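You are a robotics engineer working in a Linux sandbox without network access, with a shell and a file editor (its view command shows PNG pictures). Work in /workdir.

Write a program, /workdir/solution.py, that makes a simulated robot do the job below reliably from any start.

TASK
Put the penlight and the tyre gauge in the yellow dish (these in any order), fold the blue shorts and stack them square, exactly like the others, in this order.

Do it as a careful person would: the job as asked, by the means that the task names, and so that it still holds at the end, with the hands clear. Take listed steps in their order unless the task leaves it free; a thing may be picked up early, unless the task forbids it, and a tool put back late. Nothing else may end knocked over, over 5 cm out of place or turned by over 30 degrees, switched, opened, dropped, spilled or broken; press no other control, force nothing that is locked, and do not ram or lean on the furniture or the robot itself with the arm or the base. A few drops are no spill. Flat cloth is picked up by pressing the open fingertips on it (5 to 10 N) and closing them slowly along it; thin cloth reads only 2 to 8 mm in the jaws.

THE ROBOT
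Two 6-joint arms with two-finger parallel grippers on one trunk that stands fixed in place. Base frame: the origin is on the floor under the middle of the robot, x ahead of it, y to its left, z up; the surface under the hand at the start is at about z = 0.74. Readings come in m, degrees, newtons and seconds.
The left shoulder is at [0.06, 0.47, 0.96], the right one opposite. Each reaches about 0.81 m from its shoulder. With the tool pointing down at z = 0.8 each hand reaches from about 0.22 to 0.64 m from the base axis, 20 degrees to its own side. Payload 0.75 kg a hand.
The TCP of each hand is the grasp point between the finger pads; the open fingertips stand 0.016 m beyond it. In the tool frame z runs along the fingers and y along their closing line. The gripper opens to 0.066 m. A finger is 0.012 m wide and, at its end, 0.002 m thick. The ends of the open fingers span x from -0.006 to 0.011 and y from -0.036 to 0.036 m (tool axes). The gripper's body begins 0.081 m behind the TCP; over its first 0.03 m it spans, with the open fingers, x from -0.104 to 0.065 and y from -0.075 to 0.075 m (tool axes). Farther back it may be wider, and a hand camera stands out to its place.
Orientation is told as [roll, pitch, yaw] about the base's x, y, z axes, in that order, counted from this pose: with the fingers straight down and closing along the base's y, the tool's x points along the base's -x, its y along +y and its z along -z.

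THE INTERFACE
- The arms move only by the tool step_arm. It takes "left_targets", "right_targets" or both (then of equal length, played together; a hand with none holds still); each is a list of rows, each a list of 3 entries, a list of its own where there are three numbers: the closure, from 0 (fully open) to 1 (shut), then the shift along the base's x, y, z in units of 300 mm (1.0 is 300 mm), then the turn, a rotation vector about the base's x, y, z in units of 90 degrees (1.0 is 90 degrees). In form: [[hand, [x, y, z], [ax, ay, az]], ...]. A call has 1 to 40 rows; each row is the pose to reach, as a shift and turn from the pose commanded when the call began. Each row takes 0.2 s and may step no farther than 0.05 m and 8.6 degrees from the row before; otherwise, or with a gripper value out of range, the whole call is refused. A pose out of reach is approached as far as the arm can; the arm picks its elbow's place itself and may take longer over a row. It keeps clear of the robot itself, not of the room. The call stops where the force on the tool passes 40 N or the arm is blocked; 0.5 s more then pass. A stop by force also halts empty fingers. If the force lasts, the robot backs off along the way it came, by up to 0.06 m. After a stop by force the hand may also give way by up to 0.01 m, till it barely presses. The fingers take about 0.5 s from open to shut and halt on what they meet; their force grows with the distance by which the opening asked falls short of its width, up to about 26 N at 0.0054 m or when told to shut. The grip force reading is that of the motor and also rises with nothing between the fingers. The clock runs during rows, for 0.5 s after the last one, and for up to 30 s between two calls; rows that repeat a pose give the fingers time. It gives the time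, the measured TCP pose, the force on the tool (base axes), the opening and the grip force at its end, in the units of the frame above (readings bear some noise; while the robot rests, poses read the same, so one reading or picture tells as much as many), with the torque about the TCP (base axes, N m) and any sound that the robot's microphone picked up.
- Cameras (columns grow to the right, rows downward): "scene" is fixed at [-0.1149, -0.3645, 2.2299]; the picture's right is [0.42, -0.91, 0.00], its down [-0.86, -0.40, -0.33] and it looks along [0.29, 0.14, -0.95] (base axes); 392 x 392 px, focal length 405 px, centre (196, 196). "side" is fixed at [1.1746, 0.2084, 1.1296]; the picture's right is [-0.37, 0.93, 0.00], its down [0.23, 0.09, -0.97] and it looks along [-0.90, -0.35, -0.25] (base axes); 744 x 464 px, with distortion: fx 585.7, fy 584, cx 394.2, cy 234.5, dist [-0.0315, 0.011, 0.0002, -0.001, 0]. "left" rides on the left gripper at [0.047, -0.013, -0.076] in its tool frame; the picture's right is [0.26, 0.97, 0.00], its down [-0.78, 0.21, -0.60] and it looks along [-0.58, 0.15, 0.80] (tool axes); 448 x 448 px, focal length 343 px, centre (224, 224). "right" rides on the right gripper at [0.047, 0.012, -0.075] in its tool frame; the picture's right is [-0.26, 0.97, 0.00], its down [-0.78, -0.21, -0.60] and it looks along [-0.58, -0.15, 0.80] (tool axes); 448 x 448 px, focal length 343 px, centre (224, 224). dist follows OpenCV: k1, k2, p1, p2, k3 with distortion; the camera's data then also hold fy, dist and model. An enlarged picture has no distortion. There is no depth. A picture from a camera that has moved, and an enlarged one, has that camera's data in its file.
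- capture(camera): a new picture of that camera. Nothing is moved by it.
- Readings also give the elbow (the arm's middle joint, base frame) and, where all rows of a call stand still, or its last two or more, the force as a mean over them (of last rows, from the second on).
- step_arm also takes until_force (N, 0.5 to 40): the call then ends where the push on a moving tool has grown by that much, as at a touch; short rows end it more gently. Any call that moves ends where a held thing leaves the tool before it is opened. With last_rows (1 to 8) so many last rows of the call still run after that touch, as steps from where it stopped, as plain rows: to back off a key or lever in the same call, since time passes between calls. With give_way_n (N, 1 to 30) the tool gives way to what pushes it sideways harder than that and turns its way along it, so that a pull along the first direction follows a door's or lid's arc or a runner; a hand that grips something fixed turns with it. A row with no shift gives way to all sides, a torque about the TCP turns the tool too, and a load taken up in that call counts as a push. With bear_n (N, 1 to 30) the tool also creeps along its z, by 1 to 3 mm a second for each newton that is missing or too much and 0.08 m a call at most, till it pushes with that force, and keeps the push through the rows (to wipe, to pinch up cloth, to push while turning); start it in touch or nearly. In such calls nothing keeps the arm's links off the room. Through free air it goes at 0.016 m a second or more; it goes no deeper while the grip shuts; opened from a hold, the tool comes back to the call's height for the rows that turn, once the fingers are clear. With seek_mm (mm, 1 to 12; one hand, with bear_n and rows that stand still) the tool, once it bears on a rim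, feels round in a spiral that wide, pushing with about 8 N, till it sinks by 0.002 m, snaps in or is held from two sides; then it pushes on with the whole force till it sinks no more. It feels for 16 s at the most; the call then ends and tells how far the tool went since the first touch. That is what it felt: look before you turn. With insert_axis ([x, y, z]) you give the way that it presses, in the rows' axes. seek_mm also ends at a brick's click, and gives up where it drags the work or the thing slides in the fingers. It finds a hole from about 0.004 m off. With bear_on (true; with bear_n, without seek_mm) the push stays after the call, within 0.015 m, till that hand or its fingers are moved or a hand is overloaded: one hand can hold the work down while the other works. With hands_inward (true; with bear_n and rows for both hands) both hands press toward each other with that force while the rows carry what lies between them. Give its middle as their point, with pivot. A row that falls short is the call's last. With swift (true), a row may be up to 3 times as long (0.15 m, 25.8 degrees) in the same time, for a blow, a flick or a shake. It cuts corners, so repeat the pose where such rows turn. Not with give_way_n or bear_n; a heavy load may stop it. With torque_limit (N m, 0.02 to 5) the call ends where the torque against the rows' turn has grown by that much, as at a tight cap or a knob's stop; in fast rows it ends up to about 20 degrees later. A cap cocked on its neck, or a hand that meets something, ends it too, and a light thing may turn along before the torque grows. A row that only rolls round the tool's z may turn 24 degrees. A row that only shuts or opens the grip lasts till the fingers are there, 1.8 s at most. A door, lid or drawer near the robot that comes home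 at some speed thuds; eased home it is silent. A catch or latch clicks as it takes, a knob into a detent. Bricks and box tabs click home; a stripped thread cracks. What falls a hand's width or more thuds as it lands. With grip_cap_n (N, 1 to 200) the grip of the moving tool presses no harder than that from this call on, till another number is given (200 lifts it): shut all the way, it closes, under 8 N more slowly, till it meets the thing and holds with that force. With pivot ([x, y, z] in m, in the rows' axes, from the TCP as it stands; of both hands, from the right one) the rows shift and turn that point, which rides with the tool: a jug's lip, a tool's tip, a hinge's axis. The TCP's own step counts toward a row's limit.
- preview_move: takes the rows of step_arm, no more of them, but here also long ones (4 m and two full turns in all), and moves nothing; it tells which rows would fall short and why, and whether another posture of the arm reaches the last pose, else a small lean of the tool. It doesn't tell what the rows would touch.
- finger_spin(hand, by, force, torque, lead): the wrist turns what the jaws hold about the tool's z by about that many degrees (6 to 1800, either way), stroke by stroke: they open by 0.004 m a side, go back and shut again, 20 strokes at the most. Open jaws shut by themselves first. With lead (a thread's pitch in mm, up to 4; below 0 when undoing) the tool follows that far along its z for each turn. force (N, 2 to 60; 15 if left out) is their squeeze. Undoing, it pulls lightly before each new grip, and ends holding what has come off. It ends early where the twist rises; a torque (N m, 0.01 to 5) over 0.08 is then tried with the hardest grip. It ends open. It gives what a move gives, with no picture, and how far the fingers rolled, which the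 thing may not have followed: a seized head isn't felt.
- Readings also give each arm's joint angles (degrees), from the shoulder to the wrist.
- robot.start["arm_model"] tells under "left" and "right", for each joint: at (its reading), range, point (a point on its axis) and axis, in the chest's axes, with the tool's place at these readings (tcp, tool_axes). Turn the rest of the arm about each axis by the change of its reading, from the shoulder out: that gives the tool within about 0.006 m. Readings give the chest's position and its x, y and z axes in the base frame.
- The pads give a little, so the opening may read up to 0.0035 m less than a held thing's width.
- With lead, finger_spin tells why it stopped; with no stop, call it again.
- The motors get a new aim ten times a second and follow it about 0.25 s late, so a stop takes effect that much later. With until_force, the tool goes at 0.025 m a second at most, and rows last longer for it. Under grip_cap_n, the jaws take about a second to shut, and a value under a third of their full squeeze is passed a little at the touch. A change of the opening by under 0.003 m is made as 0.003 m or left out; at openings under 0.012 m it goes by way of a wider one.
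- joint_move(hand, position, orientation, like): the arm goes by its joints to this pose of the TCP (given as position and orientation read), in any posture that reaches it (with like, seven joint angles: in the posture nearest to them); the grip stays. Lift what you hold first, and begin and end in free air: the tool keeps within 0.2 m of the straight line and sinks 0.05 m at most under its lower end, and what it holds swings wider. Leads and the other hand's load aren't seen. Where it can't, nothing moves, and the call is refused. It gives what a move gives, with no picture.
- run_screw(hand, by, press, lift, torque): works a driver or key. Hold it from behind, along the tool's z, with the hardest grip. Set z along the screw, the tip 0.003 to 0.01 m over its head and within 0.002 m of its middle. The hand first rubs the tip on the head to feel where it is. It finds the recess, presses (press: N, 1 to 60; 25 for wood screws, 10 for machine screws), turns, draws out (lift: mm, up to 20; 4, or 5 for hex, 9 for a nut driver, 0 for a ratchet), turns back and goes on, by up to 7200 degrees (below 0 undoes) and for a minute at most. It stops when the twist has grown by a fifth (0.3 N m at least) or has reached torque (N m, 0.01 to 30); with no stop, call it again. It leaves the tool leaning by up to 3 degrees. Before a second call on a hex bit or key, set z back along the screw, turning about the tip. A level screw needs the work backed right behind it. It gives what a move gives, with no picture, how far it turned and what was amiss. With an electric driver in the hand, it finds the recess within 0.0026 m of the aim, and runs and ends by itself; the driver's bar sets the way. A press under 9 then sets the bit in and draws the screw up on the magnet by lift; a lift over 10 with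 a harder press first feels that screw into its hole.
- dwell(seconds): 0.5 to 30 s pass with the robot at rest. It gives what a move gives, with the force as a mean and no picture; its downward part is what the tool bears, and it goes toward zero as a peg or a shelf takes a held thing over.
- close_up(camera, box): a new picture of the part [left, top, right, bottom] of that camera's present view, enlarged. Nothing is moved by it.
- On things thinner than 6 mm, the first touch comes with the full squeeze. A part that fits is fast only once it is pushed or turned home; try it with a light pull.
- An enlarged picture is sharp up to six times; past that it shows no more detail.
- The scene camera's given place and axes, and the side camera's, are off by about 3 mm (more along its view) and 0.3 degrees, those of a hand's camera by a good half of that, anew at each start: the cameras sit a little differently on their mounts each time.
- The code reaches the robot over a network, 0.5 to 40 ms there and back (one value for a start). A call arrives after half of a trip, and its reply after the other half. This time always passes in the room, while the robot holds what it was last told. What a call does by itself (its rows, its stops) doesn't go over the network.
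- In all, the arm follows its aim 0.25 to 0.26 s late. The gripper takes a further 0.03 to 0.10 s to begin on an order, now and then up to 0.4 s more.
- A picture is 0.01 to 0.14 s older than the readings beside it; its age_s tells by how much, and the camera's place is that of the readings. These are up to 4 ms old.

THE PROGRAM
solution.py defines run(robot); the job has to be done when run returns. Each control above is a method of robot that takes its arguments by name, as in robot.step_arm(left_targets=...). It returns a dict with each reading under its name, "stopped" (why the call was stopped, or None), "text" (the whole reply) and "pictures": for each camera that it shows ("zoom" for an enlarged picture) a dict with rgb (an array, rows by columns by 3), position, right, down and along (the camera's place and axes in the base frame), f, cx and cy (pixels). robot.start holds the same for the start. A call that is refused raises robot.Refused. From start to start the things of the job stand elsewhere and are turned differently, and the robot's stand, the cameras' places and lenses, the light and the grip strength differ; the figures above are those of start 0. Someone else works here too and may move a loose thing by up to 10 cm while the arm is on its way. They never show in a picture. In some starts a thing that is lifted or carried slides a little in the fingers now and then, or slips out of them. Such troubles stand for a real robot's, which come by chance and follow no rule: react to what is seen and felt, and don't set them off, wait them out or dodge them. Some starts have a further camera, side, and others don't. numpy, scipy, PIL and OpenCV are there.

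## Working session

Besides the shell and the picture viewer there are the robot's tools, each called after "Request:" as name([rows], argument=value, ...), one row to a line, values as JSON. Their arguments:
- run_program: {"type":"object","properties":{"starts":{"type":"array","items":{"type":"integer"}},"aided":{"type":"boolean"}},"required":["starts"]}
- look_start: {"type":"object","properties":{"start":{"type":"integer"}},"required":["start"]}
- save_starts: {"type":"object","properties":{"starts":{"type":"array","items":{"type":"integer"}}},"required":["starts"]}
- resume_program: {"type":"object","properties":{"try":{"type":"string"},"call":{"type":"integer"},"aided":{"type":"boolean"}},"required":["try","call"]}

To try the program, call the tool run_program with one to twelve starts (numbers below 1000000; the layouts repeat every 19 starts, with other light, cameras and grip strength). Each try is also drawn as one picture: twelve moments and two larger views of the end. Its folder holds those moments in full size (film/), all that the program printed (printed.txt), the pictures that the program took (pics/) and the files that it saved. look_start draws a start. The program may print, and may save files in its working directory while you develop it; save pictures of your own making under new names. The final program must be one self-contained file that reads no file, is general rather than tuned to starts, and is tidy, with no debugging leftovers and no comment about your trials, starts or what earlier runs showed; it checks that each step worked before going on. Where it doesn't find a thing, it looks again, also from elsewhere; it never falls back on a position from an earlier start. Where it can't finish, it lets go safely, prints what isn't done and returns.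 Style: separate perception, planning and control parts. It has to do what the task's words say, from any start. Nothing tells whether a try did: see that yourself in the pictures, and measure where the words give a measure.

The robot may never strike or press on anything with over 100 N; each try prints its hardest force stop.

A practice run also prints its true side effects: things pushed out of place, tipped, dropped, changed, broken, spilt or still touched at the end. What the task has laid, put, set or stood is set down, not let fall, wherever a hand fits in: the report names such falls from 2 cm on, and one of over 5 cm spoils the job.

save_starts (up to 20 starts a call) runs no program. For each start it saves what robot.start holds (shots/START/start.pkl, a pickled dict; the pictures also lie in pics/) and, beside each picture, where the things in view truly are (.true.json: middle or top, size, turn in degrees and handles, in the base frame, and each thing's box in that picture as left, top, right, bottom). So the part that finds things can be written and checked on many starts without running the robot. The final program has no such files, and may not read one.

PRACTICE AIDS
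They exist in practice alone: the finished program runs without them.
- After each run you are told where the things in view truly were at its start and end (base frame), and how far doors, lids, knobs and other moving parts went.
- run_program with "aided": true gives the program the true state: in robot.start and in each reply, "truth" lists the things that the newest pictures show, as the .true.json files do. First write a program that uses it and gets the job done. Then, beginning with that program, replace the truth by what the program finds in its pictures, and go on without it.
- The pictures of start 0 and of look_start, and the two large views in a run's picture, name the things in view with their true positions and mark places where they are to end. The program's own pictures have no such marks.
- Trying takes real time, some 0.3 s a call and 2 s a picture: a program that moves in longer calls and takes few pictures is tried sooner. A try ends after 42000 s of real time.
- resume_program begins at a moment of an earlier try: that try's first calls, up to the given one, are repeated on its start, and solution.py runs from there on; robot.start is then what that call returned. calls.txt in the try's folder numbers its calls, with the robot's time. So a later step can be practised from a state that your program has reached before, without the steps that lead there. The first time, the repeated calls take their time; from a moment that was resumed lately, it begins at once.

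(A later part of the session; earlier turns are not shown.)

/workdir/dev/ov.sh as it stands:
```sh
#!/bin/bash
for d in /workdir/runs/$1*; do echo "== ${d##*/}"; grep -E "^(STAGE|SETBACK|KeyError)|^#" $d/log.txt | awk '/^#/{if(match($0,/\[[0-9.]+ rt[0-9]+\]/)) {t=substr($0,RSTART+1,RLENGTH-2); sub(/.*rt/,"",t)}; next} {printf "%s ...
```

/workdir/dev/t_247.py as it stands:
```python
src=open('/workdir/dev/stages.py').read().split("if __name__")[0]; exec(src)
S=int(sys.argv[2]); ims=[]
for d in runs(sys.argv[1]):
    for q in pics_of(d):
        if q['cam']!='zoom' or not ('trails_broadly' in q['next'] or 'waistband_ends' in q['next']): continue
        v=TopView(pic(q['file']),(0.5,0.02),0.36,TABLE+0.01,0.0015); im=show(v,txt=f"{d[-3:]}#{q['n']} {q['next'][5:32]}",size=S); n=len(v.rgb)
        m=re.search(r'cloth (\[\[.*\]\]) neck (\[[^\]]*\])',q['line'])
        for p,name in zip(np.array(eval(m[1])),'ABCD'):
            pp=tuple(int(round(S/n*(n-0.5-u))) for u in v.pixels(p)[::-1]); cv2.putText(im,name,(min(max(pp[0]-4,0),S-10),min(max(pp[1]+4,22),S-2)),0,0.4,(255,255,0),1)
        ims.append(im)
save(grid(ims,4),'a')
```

View /workdir/view/a.png

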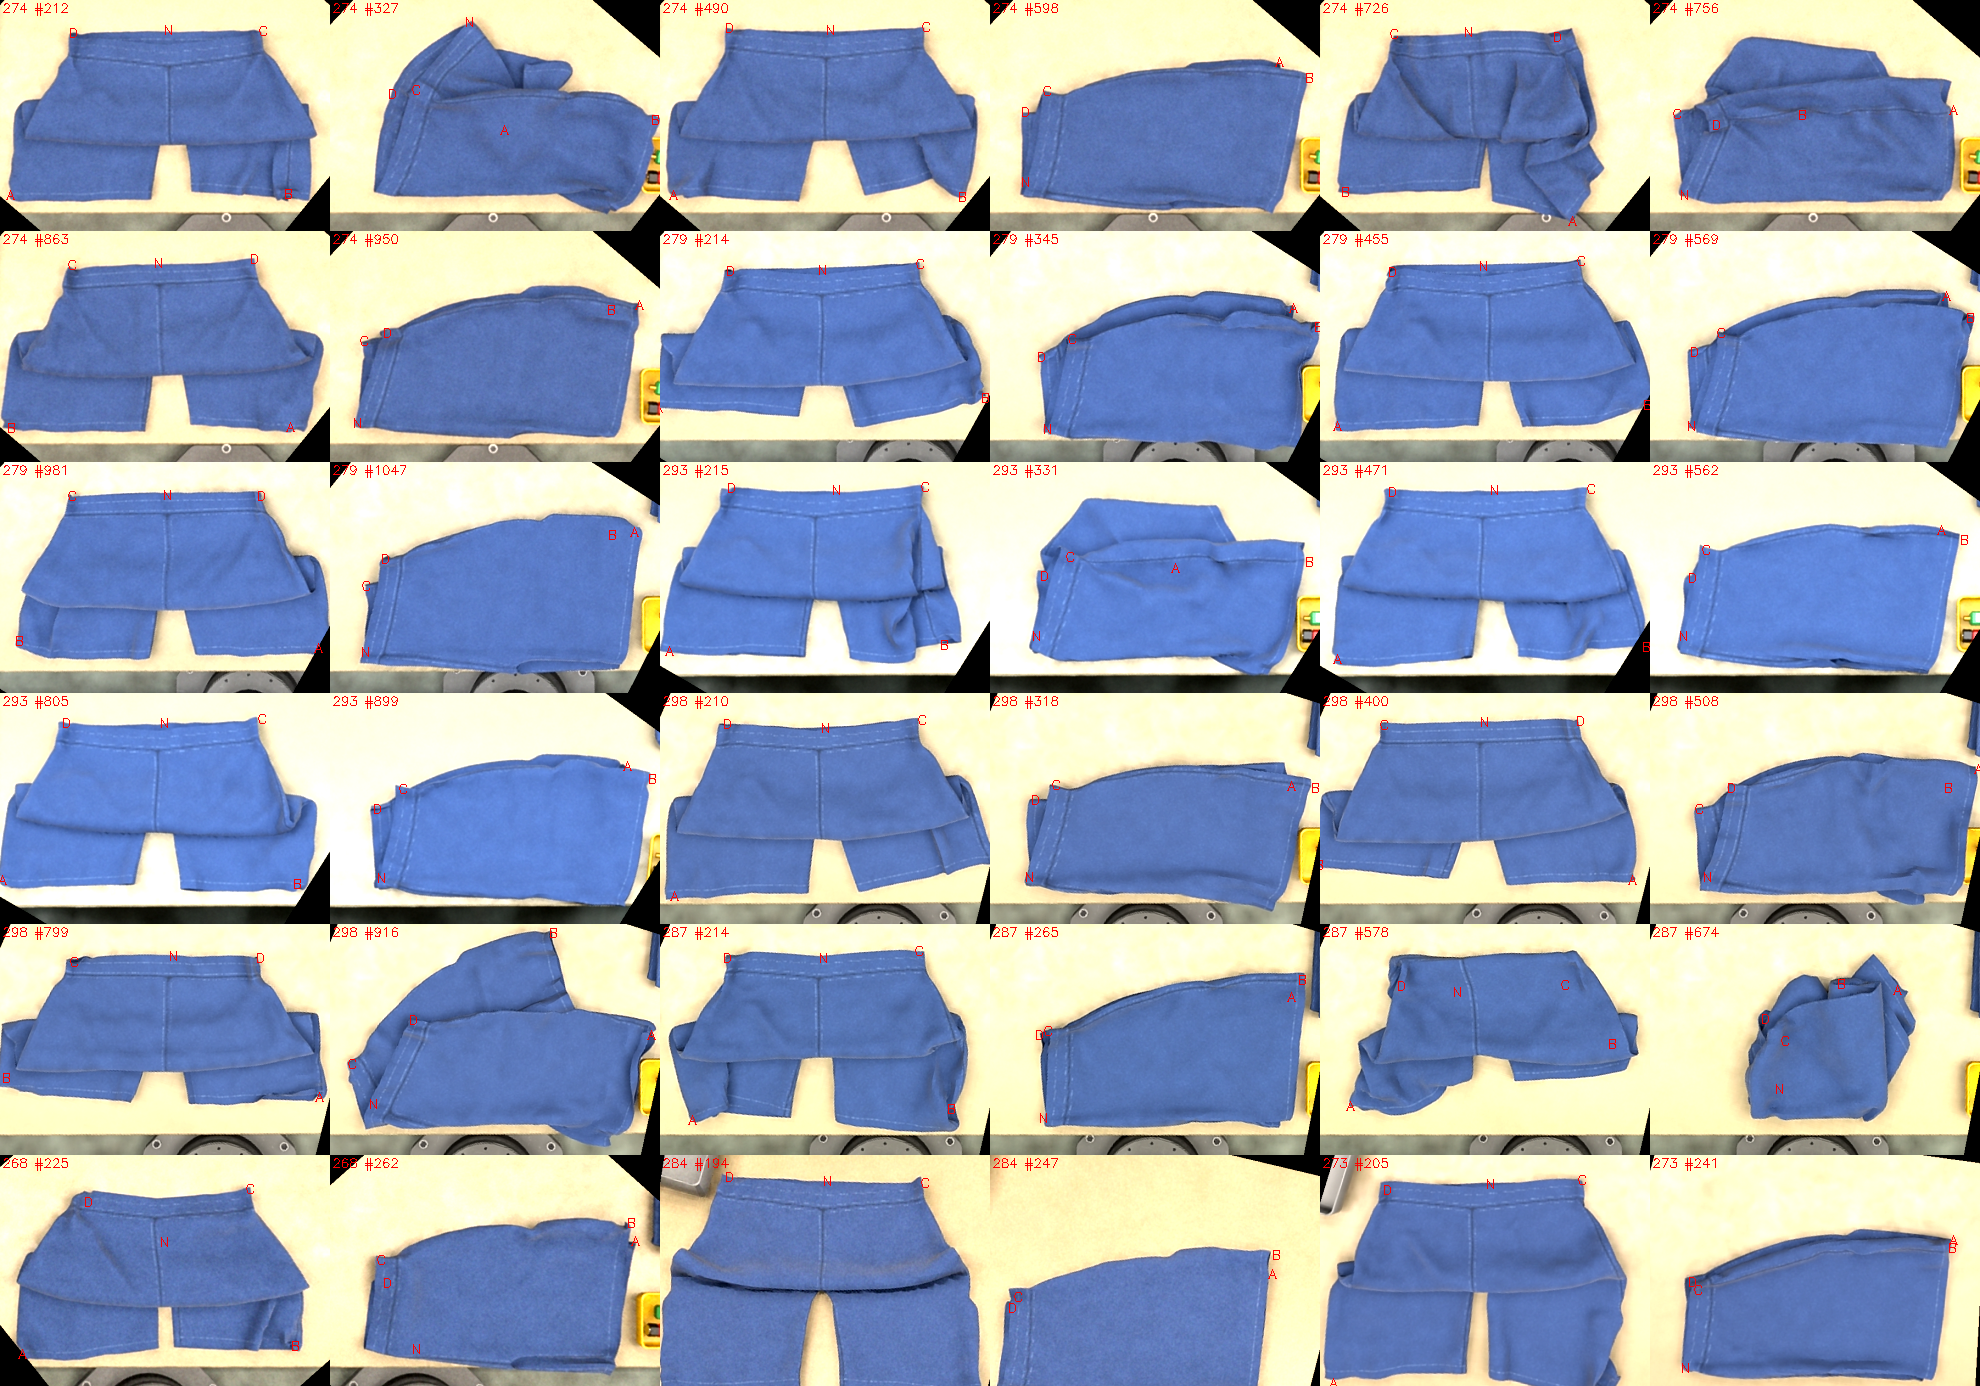

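```bash
cd /workdir; python3 dev/t_247.py 039_start266 330; dev/ov.sh 039 | grep -A1 "start266\|start293\|start281\|start279\|start287"
```

```text
== 039_start266
room(185) corner(436) tail(538) trail(934) trail(1310) drawin(1486) ends(1669) endedFalse(1669) retake(1669) retaken(1765) tail(1765) trail(2649) drawin(2934) ends(3189) endedFalse(3189) retake(3189) retaken(3286) tail(3286) trail(3872) tail(4219) trail(4582) tail(4751) trail(4955) drawin(5044) ends(5131) endedFalse(5131) retake(5131) retaken(5173) tail(5173) trail(5325) drawin(5427) ends(5536) endedFalse(5536) !!waistband_is_not_found_(5536) corner(5536) retake(5536) retaken(5572) tail(5572) trail(5704) drawin(5778) ends(5858) endedFalse(5858) retake(5858) retaken(5897) tail(5897) trail(6037) drawin(6122) ends(6222) endedTrue(6341) hung(6341) lay(6341) flat(6420) line(6766) halved(6889) packed(7257) fetched(7748) stacked(8080) square(8083) push(8083) pushed(8247) end(8272) 
--
== 039_start279
room(145) corner(286) tail(468) trail(834) trail(1241) drawin(1409) ends(1596) endedTrue(1921) hung(1921) lay(1921) flat(2127) line(4707) halved(4854) packed(5230) !!shorts_are_not_folded_neatly(5286) corner(5286) retake(5286) retaken(5362) tail(5362) trail(5580) trail(5773) drawin(5845) ends(5917) endedTrue(6048) hung(6048) lay(6048) flat(6133) line(6928) halved(7076) packed(7470) !!shorts_are_not_folded_neatly(7526) corner(7526) retake(7526) retaken(7727) tail(7727) trail(7891) drawin(7972) ends(8050) endedTrue(8187) hung(8187) lay(8187) flat(8272) !!legs'_ends_are_not_caught(9095) corner(9095) retake(9095) retaken(9121) tail(9121) trail(9309) tail(9381) trail(9518) tail(9641) trail(9743) tail(9867) trail(9952) tail(10078) trail(10171) tail(10292) trail(10387) trail(10508) drawin(10557) ends(10621) endedTrue(10730) hung(10730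) lay(10730) flat(10795) line(11324) halved(11471) 'devcap'(11507) 
--
== 039_start281
room(146) corner(325) tail(489) trail(882) trail(1236) drawin(1427) ends(1623) endedTrue(1916) hung(1916) lay(1916) flat(2128) line(3099) halved(3450) packed(4181) !!shorts_are_not_folded_neatly(4275) corner(4275) retake(4275) retaken(4380) tail(4380) trail(4924) tail(4924) trail(5147) trail(5330) drawin(5396) ends(5471) endedTrue(5595) hung(5595) lay(5595) flat(5670) line(6147) halved(6284) packed(6598) fetched(7028) stacked(7454) back(7467) stacked(8005) back(8010) stacked(8423) !!shorts_do_not_lie_square(8429) off(8429) corner(8867) tail(8867) trail(9102) tail(9184) trail(9288) drawin(9361) ends(9432) endedTrue(9537) hung(9537) lay(9537) flat(9594) line(10009) halved(10117) !!cross_fold_is_not_caught(10427) corner(10427) retake(10427) retaken(10483) tail(10483) trail(10669) trail(10809) drawin(10872) ends(10951) endedTrue(11100) hung(11100) lay(11100) flat(11196) 'devcap'(11505) 
--
== 039_start287
room(152) corner(356) tail(502) trail(879) trail(1310) drawin(1479) ends(1669) endedTrue(1906) hung(1906) lay(1906) flat(2124) line(3345) halved(3720) packed(4315) !!shorts_are_not_folded_neatly(4452) corner(4452) retake(4452) retaken(4596) tail(4596) trail(4942) tail(5054) trail(5193) tail(5336) trail(5648) tail(5648) trail(5804) trail(5951) tail(6097) trail(6270) trail(6507) drawin(6575) ends(6658) endedFalse(6658) retake(6658) retaken(6789) tail(6789) trail(7100) drawin(7175) ends(7265) endedTrue(7416) hung(7416) lay(7416) flat(7738) line(8599) halved(8729) !!shorts_are_not_halved_neatly(8733) corner(8733) retake(8733) retaken(8875) tail(8875) trail(9189) tail(9270) trail(9395) tail(9477) trail(9654) tail(9719) trail(9855) tail(9930) trail(10186) drawin(10260) ends(10326) endedFalse(10326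) retake(10326) retaken(10426) tail(10426) trail(10622) !!waistband_is_not_found_(10765) corner(10765) tail(10765) trail(11033) drawin(11155) ends(11266) endedFalse(11461) tail(11523) 'devcap'(11523) 
== 039_start293
room(220) corner(335) tail(464) trail(840) trail(1263) drawin(1500) ends(1674) endedTrue(2029) hung(2029) lay(2029) flat(2293) line(4590) halved(4718) !!shorts_are_not_halved_neatly(4723) corner(4723) retake(4723) retaken(4759) tail(4759) trail(5023) tail(5166) trail(5409) tail(5581) trail(5723) tail(5868) trail(5997) drawin(6075) ends(6149) endedTrue(6285) hung(6285) lay(6285) flat(6355) line(7001) halved(7144) packed(7537) fetched(8254) !!folded_shorts_are_not_caught(8741) corner(8817) retake(8817) retaken(8859) tail(8859) trail(9044) tail(9152) trail(9349) trail(9519) drawin(9578) ends(9645) endedTrue(9749) hung(9749) lay(9749) flat(9814) line(10341) halved(10441) packed(10726) !!shorts_are_not_folded_neatly(10786) corner(10786) retake(10786) retaken(10856) tail(10856) trail(11059) trail(11220) drawin(11331) ends(11431) 'devcap'(11502) 
```

View /workdir/view/a.png

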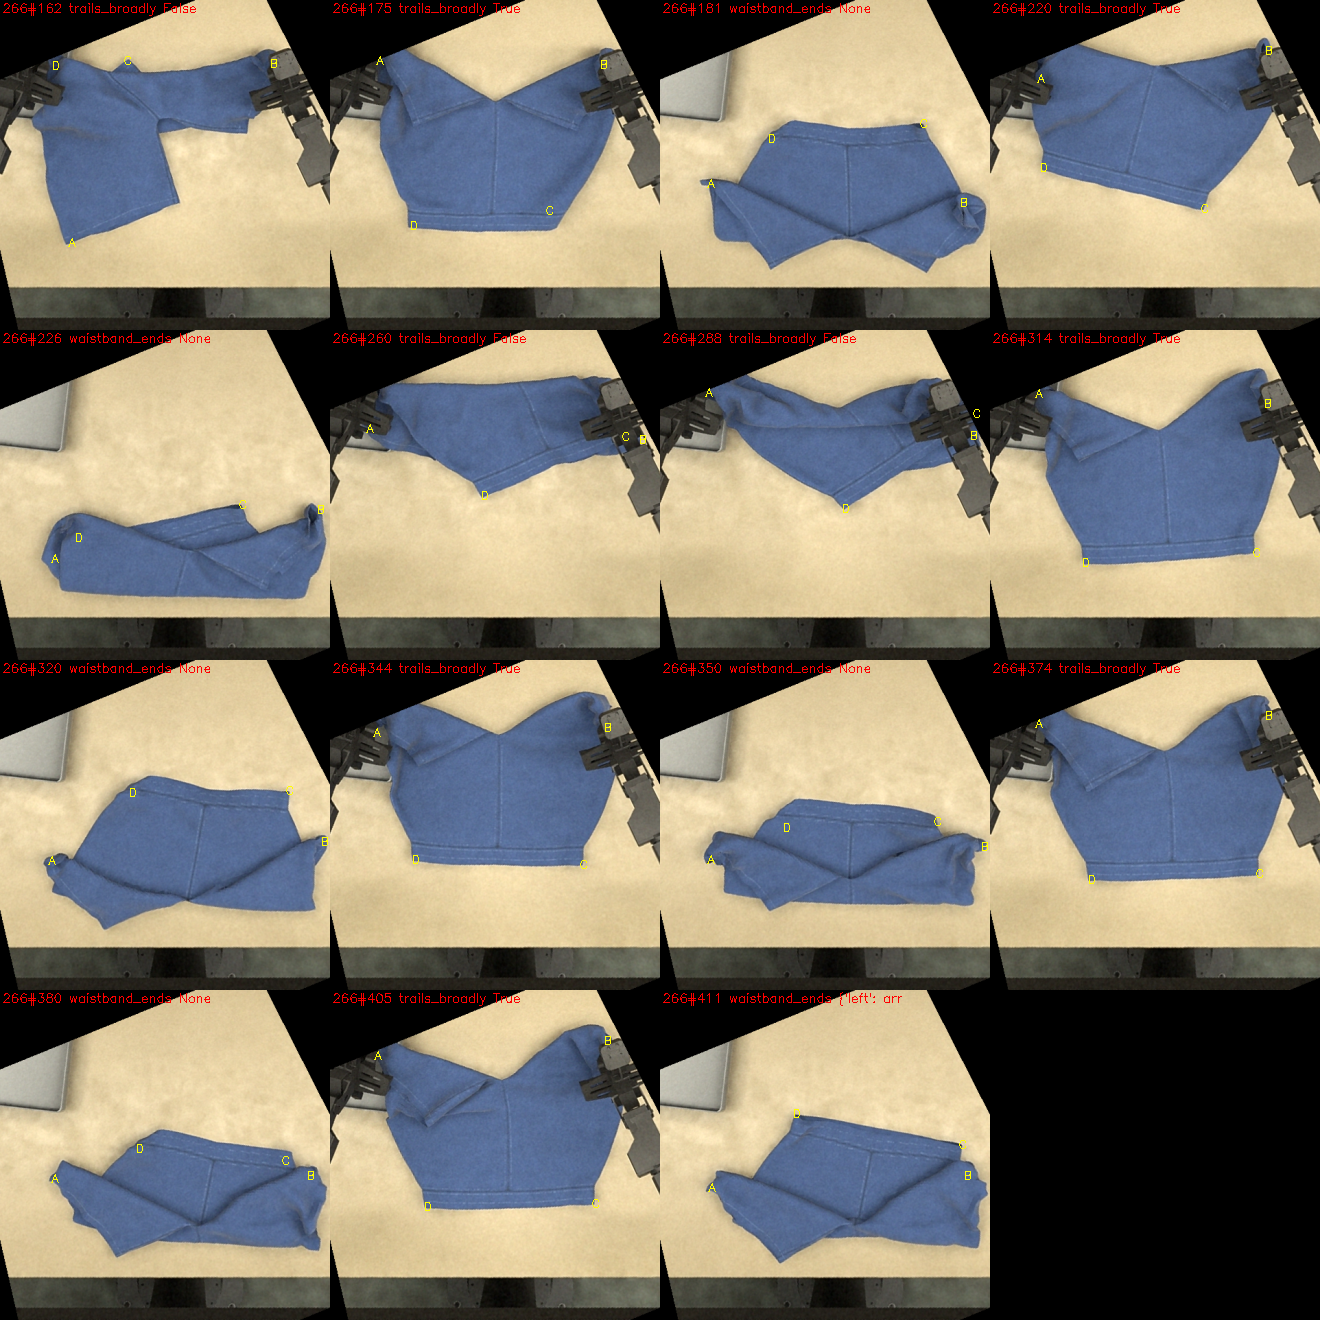

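```bash
cd /workdir; awk '/^#584 /,/^#720 /' runs/039_start293/log.txt | cut -c1-200 | grep -v "_bear\|lower<\|_roll" | head -150; cat dev/t_seq.py
```

```text
#584 close_up scene cloth [[0.547, 0.108, 0.742], [0.561, 0.167, 0.747], [0.569, 0.19, 0.783], [0.606, 0.277, 0.755]] neck [0.58, 0.355, 0.758] open 0.28 top 0.787
   = measure_pack (Box(F([0.475 0.252] 4.5) 0.270x0.293), 0.008)
#585 close_up scene
   = pile F([ 0.619 -0.333] 6.8)
#586 close_up scene
   = find_thing dish Box(F([ 0.422 -0.364] -90.0) 0.150x0.102)
   = plan_drag [array([ 0.757, -0.352]), array([ 0.605, -0.176]), array([ 0.453, -0.001])]
#587 [903.0 rt7676] approach<drag | r [ 0.744 -0.349  0.835] e[-3  3  6] F[-7 -2  1] o0.0056 g0 y29 t39
#588 [904.3 rt7694] press<drag | r [ 0.748 -0.347  0.783] e[-1  6 10] F[-9 -1  6] o0.0056 g0 y29 t40
#590 [909.6 rt7757] drag<slide_pile | r [ 0.499 -0.009  0.788] e[57 -1 22] F[  3 -10  23] o0.0037 g0 y28 t44
#591 [910.5 rt7765] drag<slide_pile | r [0.446 0.007 0.789] e[61  8 23] F[12  2 25] o0.0037 g0 y28 t44
#592 [911.6 rt7776] withdraw<drag | r [0.358 0.002 0.813] e[ 30   3 -42] F[ 2  4 -2] o0.0056 g0 y30 t39
#593 [917.2 rt7827] park<look_at_pile | r [ 0.142 -0.723  0.978] e[ 32   7 -22] F[ 1 -3 -1] o0.0056 g0 y-46 t2
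#594 close_up scene cloth [[0.518, 0.118, 0.741], [0.557, 0.167, 0.749], [0.568, 0.19, 0.782], [0.605, 0.277, 0.755]] neck [0.58, 0.355, 0.758] open 0.27 top 0.788
   = pile F([ 0.27 -0.05] 40.1)
   = plan_drag [array([ 0.319, -0.055]), array([ 0.337, -0.038]), array([ 0.356, -0.022])]
#595 [922.2 rt7874] approach<drag | r [ 0.314 -0.059  0.845] e[-5 -5 12] F[-1 -1  0] o0.0056 g0 y57 t1
#596 [923.5 rt7887] press<drag | r [ 0.318 -0.054  0.796] e[-4 -2 13] F[1 1 1] o0.0056 g0 y57 t1
#598 [925.2 rt7903] drag<slide_pile | r [ 0.349 -0.021  0.785] e[-10   0  17] F[-5 -6  8] o0.0053 g0 y57 t2
#599 [925.9 rt7912] drag<slide_pile | r [ 0.353 -0.02   0.784] e[-13   2  16] F[-7 -4  7] o0.0051 g0 y57 t2
#600 [927.0 rt7923] withdraw<drag | r [ 0.356 -0.029  0.866] e[-10  -7 -12] F[ 0  0 -1] o0.0056 g0 y57 t2
#601 [932.6 rt7976] park<look_at_pile | r [ 0.105 -0.732  1.012] e[-5 -2 12] F[ 1 -3  1] o0.0056 g0 y-45 t2
#602 close_up scene cloth [[0.553, 0.121, 0.746], [0.558, 0.17, 0.747], [0.568, 0.191, 0.783], [0.605, 0.278, 0.755]] neck [0.58, 0.356, 0.758] open 0.28 top 0.788
   = pile F([ 0.304 -0.01 ] 28.0)
   = plan_drag [array([ 0.489, -0.177]), array([ 0.468, -0.192]), array([ 0.446, -0.207])]
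#603 [937.4 rt8022] approach<drag | r [ 0.481 -0.182  0.844] e[-8 -4 11] F[-3 -3  0] o0.0056 g0 y34 t1
#604 [938.7 rt8034] press<drag | r [ 0.489 -0.177  0.797] e[-6 -3 14] F[1 1 1] o0.0056 g0 y33 t1
#606 [940.8 rt8052] drag<slide_pile | r [ 0.449 -0.205  0.785] e[-2  1 18] F[6 4 6] o0.0056 g0 y33 t2
#607 [941.5 rt8059] drag<slide_pile | r [ 0.446 -0.206  0.786] e[-2  2 18] F[6 5 8] o0.0056 g0 y34 t2
#608 [942.6 rt8069] withdraw<drag | r [ 0.438 -0.215  0.874] e[-10  -7  -3] F[ 0  0 -2] o0.0056 g0 y34 t2
#609 [947.0 rt8108] park<look_at_pile | r [ 0.106 -0.733  1.014] e[-4 -3 14] F[ 0 -3  1] o0.0056 g0 y-45 t2
#610 close_up scene cloth [[0.545, 0.114, 0.742], [0.559, 0.17, 0.748], [0.568, 0.191, 0.783], [0.605, 0.278, 0.755]] neck [0.58, 0.356, 0.758] open 0.28 top 0.788
   = pile F([ 0.296 -0.007] 15.9)
   = plan_drag [array([ 0.387, -0.018]), array([ 0.396, -0.015]), array([ 0.404, -0.012])]
#611 [952.5 rt8158] approach<drag | r [ 0.382 -0.023  0.846] e[-5 -5 13] F[-2 -2  1] o0.0056 g0 y53 t1
#612 [953.9 rt8169] press<drag | r [ 0.387 -0.017  0.797] e[-5 -3 15] F[1 1 2] o0.0056 g0 y53 t1
#615 [956.2 rt8192] drag<slide_pile | r [ 0.398 -0.01   0.785] e[-11   0  22] F[-8 -7  6] o0.0053 g0 y53 t2
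#616 [957.0 rt8199] drag<slide_pile | r [ 0.404 -0.009  0.785] e[-12   3  22] F[-7 -4  7] o0.0053 g0 y53 t2
#617 [958.1 rt8210] withdraw<drag | r [ 0.408 -0.017  0.864] e[-8 -5 -9] F[ 0  0 -2] o0.0056 g0 y53 t3
#618 [963.6 rt8254] park<look_at_pile | r [ 0.107 -0.734  1.017] e[-3 -4 17] F[ 1 -2  1] o0.0056 g0 y-45 t2
#619 close_up scene
   = pile F([0.313 0.006] 11.0)
STAGE fetched
#620 [970.5 rt8312] hover<lay_on_pile | r [0.36  0.147 0.808] e[-2 -5  0] F[-2 -4  1] o0.0555 g0 y84 t48
#621 [972.0 rt8325] press<pinch | r [0.364 0.155 0.757] e[-1  0 12] F[-4 -5  7] o0.0554 g0 y85 t49
#626 [980.6 rt8440] shut<pinch | r [0.364 0.154 0.756] e[ 2  4 20] F[-1 -2 10] o0.0043 g30 y87 t50
#627 [981.7 rt8455] pinch<lay_on_pile | r [0.36  0.148 0.76 ] e[ -4  -6 -21] F[ 2  5 -2] o0.0042 g29 y86 t46
#628 [982.9 rt8469] press<put_back | r [0.362 0.154 0.757] e[-3 -2  6] F[-2 -4  4] o0.0042 g29 y87 t48
#630 [984.7 rt8491] put_back<pinch | r [0.361 0.157 0.753] e[-4  0  7] F[-3 -2  6] o0.0556 g0 y87 t49
#631 [985.6 rt8501] put_back<pinch | r [0.357 0.148 0.786] e[ -6  -4 -23] F[ 3  5 -3] o0.0559 g0 y86 t47
#632 [987.2 rt8516] press<pinch | r [0.367 0.155 0.754] e[-5  0 11] F[-3 -5  5] o0.0558 g0 y87 t49
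#634 [990.2 rt8550] shut<pinch | r [0.376 0.159 0.755] e[ 4  4 26] F[ 0 -2 10] o0.004 g33 y87 t50
#635 [991.3 rt8563] pinch<lay_on_pile | r [0.37  0.153 0.757] e[ -5  -6 -23] F[ 3  3 -2] o0.004 g33 y86 t47
#636 [992.5 rt8576] press<put_back | r [0.369 0.154 0.757] e[-2 -3  5] F[-1 -4  3] o0.004 g33 y87 t48
#638 [994.3 rt8596] put_back<pinch | r [0.368 0.158 0.752] e[-3  1  8] F[-2 -2  5] o0.0556 g0 y87 t49
#639 [995.2 rt8604] put_back<pinch | r [0.364 0.148 0.787] e[ -4  -4 -21] F[ 3  4 -2] o0.0556 g0 y86 t47
#640 [996.8 rt8615] press<pinch | r [0.367 0.155 0.753] e[-6  0 11] F[-4 -5  6] o0.0556 g0 y87 t48
#642 [999.6 rt8641] shut<pinch | r [0.378 0.159 0.754] e[ 5  4 27] F[ 0 -2 13] o0.0042 g30 y86 t50
#643 [1000.7 rt8650] pinch<lay_on_pile | r [0.372 0.153 0.757] e[ -5  -6 -22] F[ 4  5 -3] o0.004 g30 y86 t47
#644 [1002.0 rt8661] press<put_back | r [0.371 0.154 0.756] e[-3 -2  5] F[-1 -3  3] o0.004 g30 y87 t48
#646 [1003.8 rt8676] put_back<pinch | r [0.369 0.157 0.753] e[-4  0  9] F[-4 -5  5] o0.0559 g0 y87 t49
#647 [1004.8 rt8684] put_back<pinch | r [0.364 0.148 0.787] e[ -5  -4 -22] F[ 2  5 -3] o0.0559 g0 y87 t47
#648 [1006.4 rt8696] press<pinch | r [0.372 0.157 0.753] e[-3  1 12] F[-3 -5  8] o0.0559 g0 y87 t49
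#651 [1010.1 rt8730] shut<pinch | r [0.382 0.162 0.754] e[ 6  6 31] F[ 1 -1 14] o0.004 g33 y87 t51
#652 [1011.3 rt8741] pinch<lay_on_pile | r [0.376 0.155 0.755] e[ -6  -7 -24] F[ 1  2 -1] o0.0039 g33 y86 t46
SETBACK the folded shorts are not caught
#653 [1012.0 rt8747] leave_lying<make_room | l [0.372 0.338 0.777] e[ 1 -1  8] F[ 1 -2  4] o0.0058 g27 y-81 t0 | r [0.376 0.155 0.755] e[ -6  -7 -23] F[ 2  3 -2] o0.0039 g33 y87 t46
#654 [1013.9 rt8762] release<leave_lying | l [0.371 0.338 0.777] e[ 1 -2  8] F[0 0 0] o0.0449 g0 y-81 t0 | r [0.375 0.155 0.756] e[ -7  -7 -23] F[0 0 0] o0.0454 g0 y87 t46
#655 [1014.8 rt8767] withdraw<release | l [0.367 0.341 0.845] e[-4  1 -4] F[ 0  0 -2] o0.0449 g0 y-81 t2 | r [0.369 0.116 0.821] e[ -5  -1 -18] F[ 2  4 -2] o0.0454 g0 y86 t47
#656 [1021.1 rt8771] park<leave_lying | l [0.112 0.727 0.999] e[ 2 -3 -1] F[ 1  0 -2] o0.0449 g0 y44 t2 | r [ 0.11  -0.73   1.007] e[0 0 7] F[ 0 -3  1] o0.0454 g0 y-45 t2
#657 close_up scene cloth [[0.569, 0.133, 0.743], [0.577, 0.189, 0.746], [0.577, 0.206, 0.779], [0.61, 0.307, 0.756]] neck [0.576, 0.375, 0.757] open 0.29 top 0.791
   = pile F([0.313 0.006] 11.0)
#658 close_up scene
   = find_thing dish Box(F([ 0.422 -0.364] -90.0) 0.150x0.102)
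   = plan_drag [array([ 0.471, -0.101]), array([ 0.655, -0.154]), array([ 0.767, -0.456])]
#659 [1026.2 rt8774] approach<drag | r [ 0.458 -0.105  0.835] e[-3 -4  5] F[-2 -3  1] o0.0072 g0 y24 t40
#660 [1027.6 rt8775] press<drag | r [ 0.459 -0.1    0.791] e[-3 -2 13] F[-6 -6  9] o0.0067 g0 y24 t40
#661 [1032.3 rt8781] drag<slide_pile | r [ 0.752 -0.451  0.782] e[-8  3  3] F[-6 -1  1] o0.0072 g0 y24 t39
#662 [1033.1 rt8781] drag<slide_pile | r [ 0.758 -0.455  0.78 ] e[-7  5  2] F[-7  0  1] o0.0072 g0 y24 t39
#663 [1034.2 rt8782] withdraw<drag | r [ 0.703 -0.456  0.851] e[ -4   3 -17] F[ 5  0 -2] o0.0072 g0 y24 t38
#664 [1038.6 rt8784] park<look_at_pile | r [ 0.11  -0.729  1.009] e[-1  1  9] F[ 1 -3  1] o0.0072 g0 y-45 t2
#665 close_up scene
   = pile F([ 0.525 -0.022] 3.8)
   = plan_drag [array([ 0.667, -0.123]), array([ 0.717, -0.277]), array([ 0.767, -0.431])]
#666 [1044.2 rt8787] approach<drag | r [ 0.652 -0.128  0.83 ] e[-6 -2  1] F[-4 -3  0] o0.0072 g0 y16 t40
#667 [1045.5 rt8788] press<drag | r [ 0.657 -0.124  0.782] e[-4  0 10] F[-7 -6  7] o0.0073 g0 y16 t40
#669 [1049.6 rt8794] drag<slide_pile | r [ 0.761 -0.42   0.781] e[ 1 15 14] F[-6  2  7] o0.0075 g1 y17 t42
#670 [1050.3 rt8795] drag<slide_pile | r [ 0.76  -0.428  0.781] e[ 4 21 14] F[ 6  3 10] o0.0076 g2 y17 t42
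#671 [1051.4 rt8796] withdraw<drag | r [ 0.698 -0.458  0.835] e[ -2   6 -21] F[ 6  0 -2] o0.0072 g0 y16 t39
#672 [1055.8 rt8798] park<look_at_pile | r [ 0.115 -0.728  1.001] e[5 2 1] F[ 0 -4  0] o0.0072 g0 y-45 t2
#673 close_up scene
   = pile F([ 0.571 -0.276] -20.3)
   = plan_drag [array([ 0.531, -0.485]), array([ 0.599, -0.508]), array([ 0.667, -0.531])]
#674 [1059.4 rt8800] approach<drag | r [ 0.526 -0.483  0.836] e[-2  3  3] F[-2  0  0] o0.0072 g0 y-5 t10
#675 [1060.7 rt8801] press<drag | r [ 0.53  -0.484  0.791] e[1 4 8] F[2 0 1] o0.0072 g0 y-4 t11
#677 [1063.1 rt8804] drag<slide_pile | r [ 0.659 -0.531  0.787] e[-4  5 13] F[-10   1   6] o0.007 g0 y-4 t11
#678 [1063.9 rt8805] drag<slide_pile | r [ 0.665 -0.532  0.786] e[-3  5 13] F[-10   2   6] o0.007 g0 y-4 t11
#679 [1065.0 rt8806] withdraw<drag | r [ 0.648 -0.537  0.865] e[ -5   5 -17] F[ 0  1 -2] o0.0072 g0 y-4 t9
#680 [1068.9 rt8808] park<look_at_pile | r [ 0.111 -0.73   1.011] e[ 1  0 11] F[ 0 -2  0] o0.0072 g0 y-46 t2
#681 close_up scene
   = pile F([ 0.59  -0.325] 4.9)
   = plan_drag [array([ 0.63 , -0.381]), array([ 0.649, -0.381]), array([ 0.667, -0.381])]
#682 [1073.4 rt8811] approach<drag | r [ 0.624 -0.381  0.84 ] e[-4  0  7] F[-5  0 -1] o0.0072 g0 y8 t10
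#683 [1074.7 rt8811] press<drag | r [ 0.629 -0.381  0.794] e[-1  1 13] F[1 0 1] o0.0072 g0 y8 t11
#685 [1076.3 rt8813] drag<slide_pile | r [ 0.661 -0.377  0.786] e[-3  6 20] F[-11  -1  10] o0.007 g0 y8 t11
#686 [1077.1 rt8814] drag<slide_pile | r [ 0.663 -0.377  0.786] e[-4 11 20] F[-10   2   7] o0.0067 g0 y8 t11
#687 [1078.2 rt8815] withdraw<drag | r [ 0.648 -0.386  0.862] e[ -4   2 -13] F[-1 -1 -2] o0.0072 g0 y8 t8
#688 [1082.5 rt8817] park<look_at_pile | r [ 0.112 -0.727  1.014] e[ 2  3 14] F[ 1 -2  0] o0.0072 g0 y-45 t2
#689 close_up scene
   = pile F([ 0.623 -0.322] 0.8)
STAGE corner
STAGE retake
#690 close_up scene
   = outermost_tip ([0.584, 0.17], [-0.985, 0.17], 0.5915916)
#691 [1087.6 rt8821] hover<take_corner_from_table | l [0.565 0.178 0.814] e[-2  3  4] F[-3  2  0] o0.0367 g0 y95 t7
#692 capture left
   = tip_near ([0.585, 0.159], [-0.967, 0.256], 0.6062425)
#693 [1089.1 rt8824] press<pinch | l [0.57  0.17  0.761] e[ 1  2 10] F[-1  1  7] o0.037 g0 y95 t8
#696 [1092.6 rt8850] shut<pinch | l [0.572 0.167 0.761] e[ 3 -1 18] F[-2  2 12] o0.0037 g33 y94 t8
#697 [1093.7 rt8859] pinch<snatch | l [0.565 0.17  0.772] e[ -6   4 -14] F[-3  2 -1] o0.0037 g33 y94 t7
STAGE retaken 
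STAGE tail
#698 [1095.7 rt8872] raise_clear<take_lowest_corner | l [0.571 0.166 1.071] e[  5  -4 -29] F[ 1 -1 -3] o0.0037 g33 y95 t26
#699 [1099.6 rt8892] raise_clear<take_lowest_corner | l [0.513 0.242 1.38 ] e[ 13  -8 -10] F[-2  1 -5] o0.0034 g33 y-26 t67
#700 [1102.2 rt8905] brush<draw_out_tail | l [0.437 0.009 1.465] e[ 8 -7 -5] F[-2  4 -5] o0.0034 g33 y-51 t108
#701 [1104.7 rt8918] brush<draw_out_tail | l [0.44  0.292 1.285] e[11 -8 -5] F[ 4 -1  0] o0.0034 g33 y-25 t68
#702 close_up scene cloth [[0.425, 0.297, 1.249], [0.453, 0.265, 1.259], [0.397, 0.398, 0.838], [0.493, 0.399, 0.843]] neck [0.442, 0.32, 0.762] open 0.09 top 1.295
   = farthest_tip None
#703 [1107.7 rt8934] brush<draw_out_tail | l [ 0.438 -0.047  1.383] e[ 9 -6 -7] F[-5  4 -6] o0.0034 g33 y-54 t98
#704 [1110.7 rt8949] brush<draw_out_tail | l [0.436 0.294 1.206] e[ 7 -6 -4] F[ 4 -2 -1] o0.0034 g33 y-25 t68
#705 close_up scene cloth [[0.42, 0.298, 1.17], [0.449, 0.264, 1.182], [0.388, 0.268, 0.743], [0.461, 0.323, 0.747]] neck [0.46, 0.143, 0.742] open 0.12 top 1.215
   = farthest_tip ([0.44, 0.142], [0.278, 0.961], 0.6625358)
#706 [1113.7 rt8965] brush<draw_out_tail | l [ 0.437 -0.044  1.307] e[ 8 -3 -3] F[-3  4 -5] o0.0034 g33 y-54 t88
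#707 [1116.6 rt8980] brush<draw_out_tail | l [0.435 0.296 1.125] e[ 6 -4 -5] F[ 2 -1  0] o0.0034 g33 y-26 t63
#708 close_up scene cloth [[0.417, 0.302, 1.091], [0.446, 0.267, 1.1], [0.471, 0.176, 0.742], [0.472, 0.212, 0.751]] neck [0.426, 0.064, 0.747] open 0.16 top 1.134
   = farthest_tip ([0.401, 0.066], [0.372, 0.928], 0.6701621)
#709 [1122.8 rt9012] hover<pinch_tip | r [0.409 0.071 0.823] e[ 0 -1 16] F[0 0 1] o0.0451 g0 y98 t36
#710 capture right
   = tip_near None
#711 [1124.4 rt9019] press<pinch | r [0.407 0.07  0.758] e[-2 -3 12] F[-3 -4  1] o0.0451 g0 y98 t36
#714 [1127.8 rt9036] shut<pinch | r [0.414 0.077 0.754] e[ 4  5 28] F[-1 -2 10] o0.0053 g30 y98 t38
#715 [1128.9 rt9044] pinch<snatch | r [0.408 0.07  0.762] e[ -7  -7 -17] F[-1  0 -3] o0.005 g28 y97 t35
STAGE trail
#716 [1131.8 rt9062] spreads_wide<draw_out | l [0.477 0.214 1.162] e[ 3 -1  2] F[-4  2 -5] o0.0036 g33 y-21 t14 | r [ 0.473 -0.207  1.174] e[-1  7 14] F[-2  1 -2] o0.005 g28 y20 t16
#717 [1132.6 rt9067] stretch<stretch | l [0.482 0.219 1.146] e[  8  -8 -14] F[ 7 -5  3] o0.0036 g33 y-20 t12 | r [ 0.477 -0.217  1.163] e[3 9 3] F[5 4 3] o0.005 g28 y20 t14
#718 [1133.3 rt9072] stretch<stretch | l [0.481 0.23  1.147] e[  7  -8 -12] F[ 5 -5  3] o0.0036 g33 y-20 t12 | r [ 0.479 -0.228  1.158] e[ 5 10 -3] F[6 5 2] o0.005 g28 y20 t14
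#719 [1134.0 rt9076] stretch<stretch | l [0.481 0.242 1.147] e[  7  -8 -12] F[ 6 -4  3] o0.0036 g34 y-21 t12 | r [ 0.478 -0.239  1.16 ] e[ 4 12 -2] F[6 6 3] o0.005 g27 y20 t14
#720 [1134.8 rt9082] stretch<stretch | l [0.48  0.251 1.146] e[  6 -12 -12] F[ 6 -7  3] o0.0036 g33 y-21 t12 | r [ 0.477 -0.247  1.161] e[ 3 16  0] F[6 7 3] o0.005 g27 y20 t14
# t_seq.py size ncol RUN:from:to ... : all pictures between two calls
src=open('/workdir/dev/stages.py').read().split("if __name__")[0]; exec(src)
ims=[]; S=int(sys.argv[1])
for spec in sys.argv[3:]:
    r,lo,hi=spec.split(':')
    for d in runs(r):
        for q in pics_of(d):
            if not int(lo)<=q['n']<=int(hi): continue
            p=pic(q['file']); t=f"{d.split('start')[1]} {q['stage']} #{q['n']}"
            if q['cam'] in('zoom',):
                c=zoom_view(p); half=0.5*p['rgb'].shape[0]/p['f']*np.linalg.norm(p['position']-at(c.centre,TABLE))*1.15
                v=TopView(p,c.centre,half,TABLE+0.005,half/200); im=show(v,txt=t,size=S)
                m=re.search(r'cloth (\[\[.*\]\]) neck (\[[^\]]*\])',q['line'])
                if m:
                    C=np.array(eval(m[1])); n=len(v.rgb); k=S/n
                    for c,name in zip(C,'ABCD'):
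                        if c[2]>TABLE+0.08: continue
                        pp=tuple(int(round(k*(n-0.5-u))) for u in v.pixels(c)[::-1]); cv2.putText(im,name,(min(max(pp[0]-4,0),S-10),min(max(pp[1]+4,24),S-2)),0,0.45,(255,255,0),1)
                ims.append(im)
            else:
                i=cv2.resize(p['rgb'],(S,S),interpolation=cv2.INTER_AREA); i=np.clip(i*(245/max(np.percentile(i,98),120)),0,255).astype(np.uint8); cv2.putText(i,t,(2,12),0,0.42,(255,0,0),1); ims.append(i)
save(grid(ims,int(sys.argv[2])),'a')
```

```bash
cd /workdir; python3 dev/t_seq.py 300 6 039_start293:584:720 039_start281:460:640
```

```text
(no output)
```

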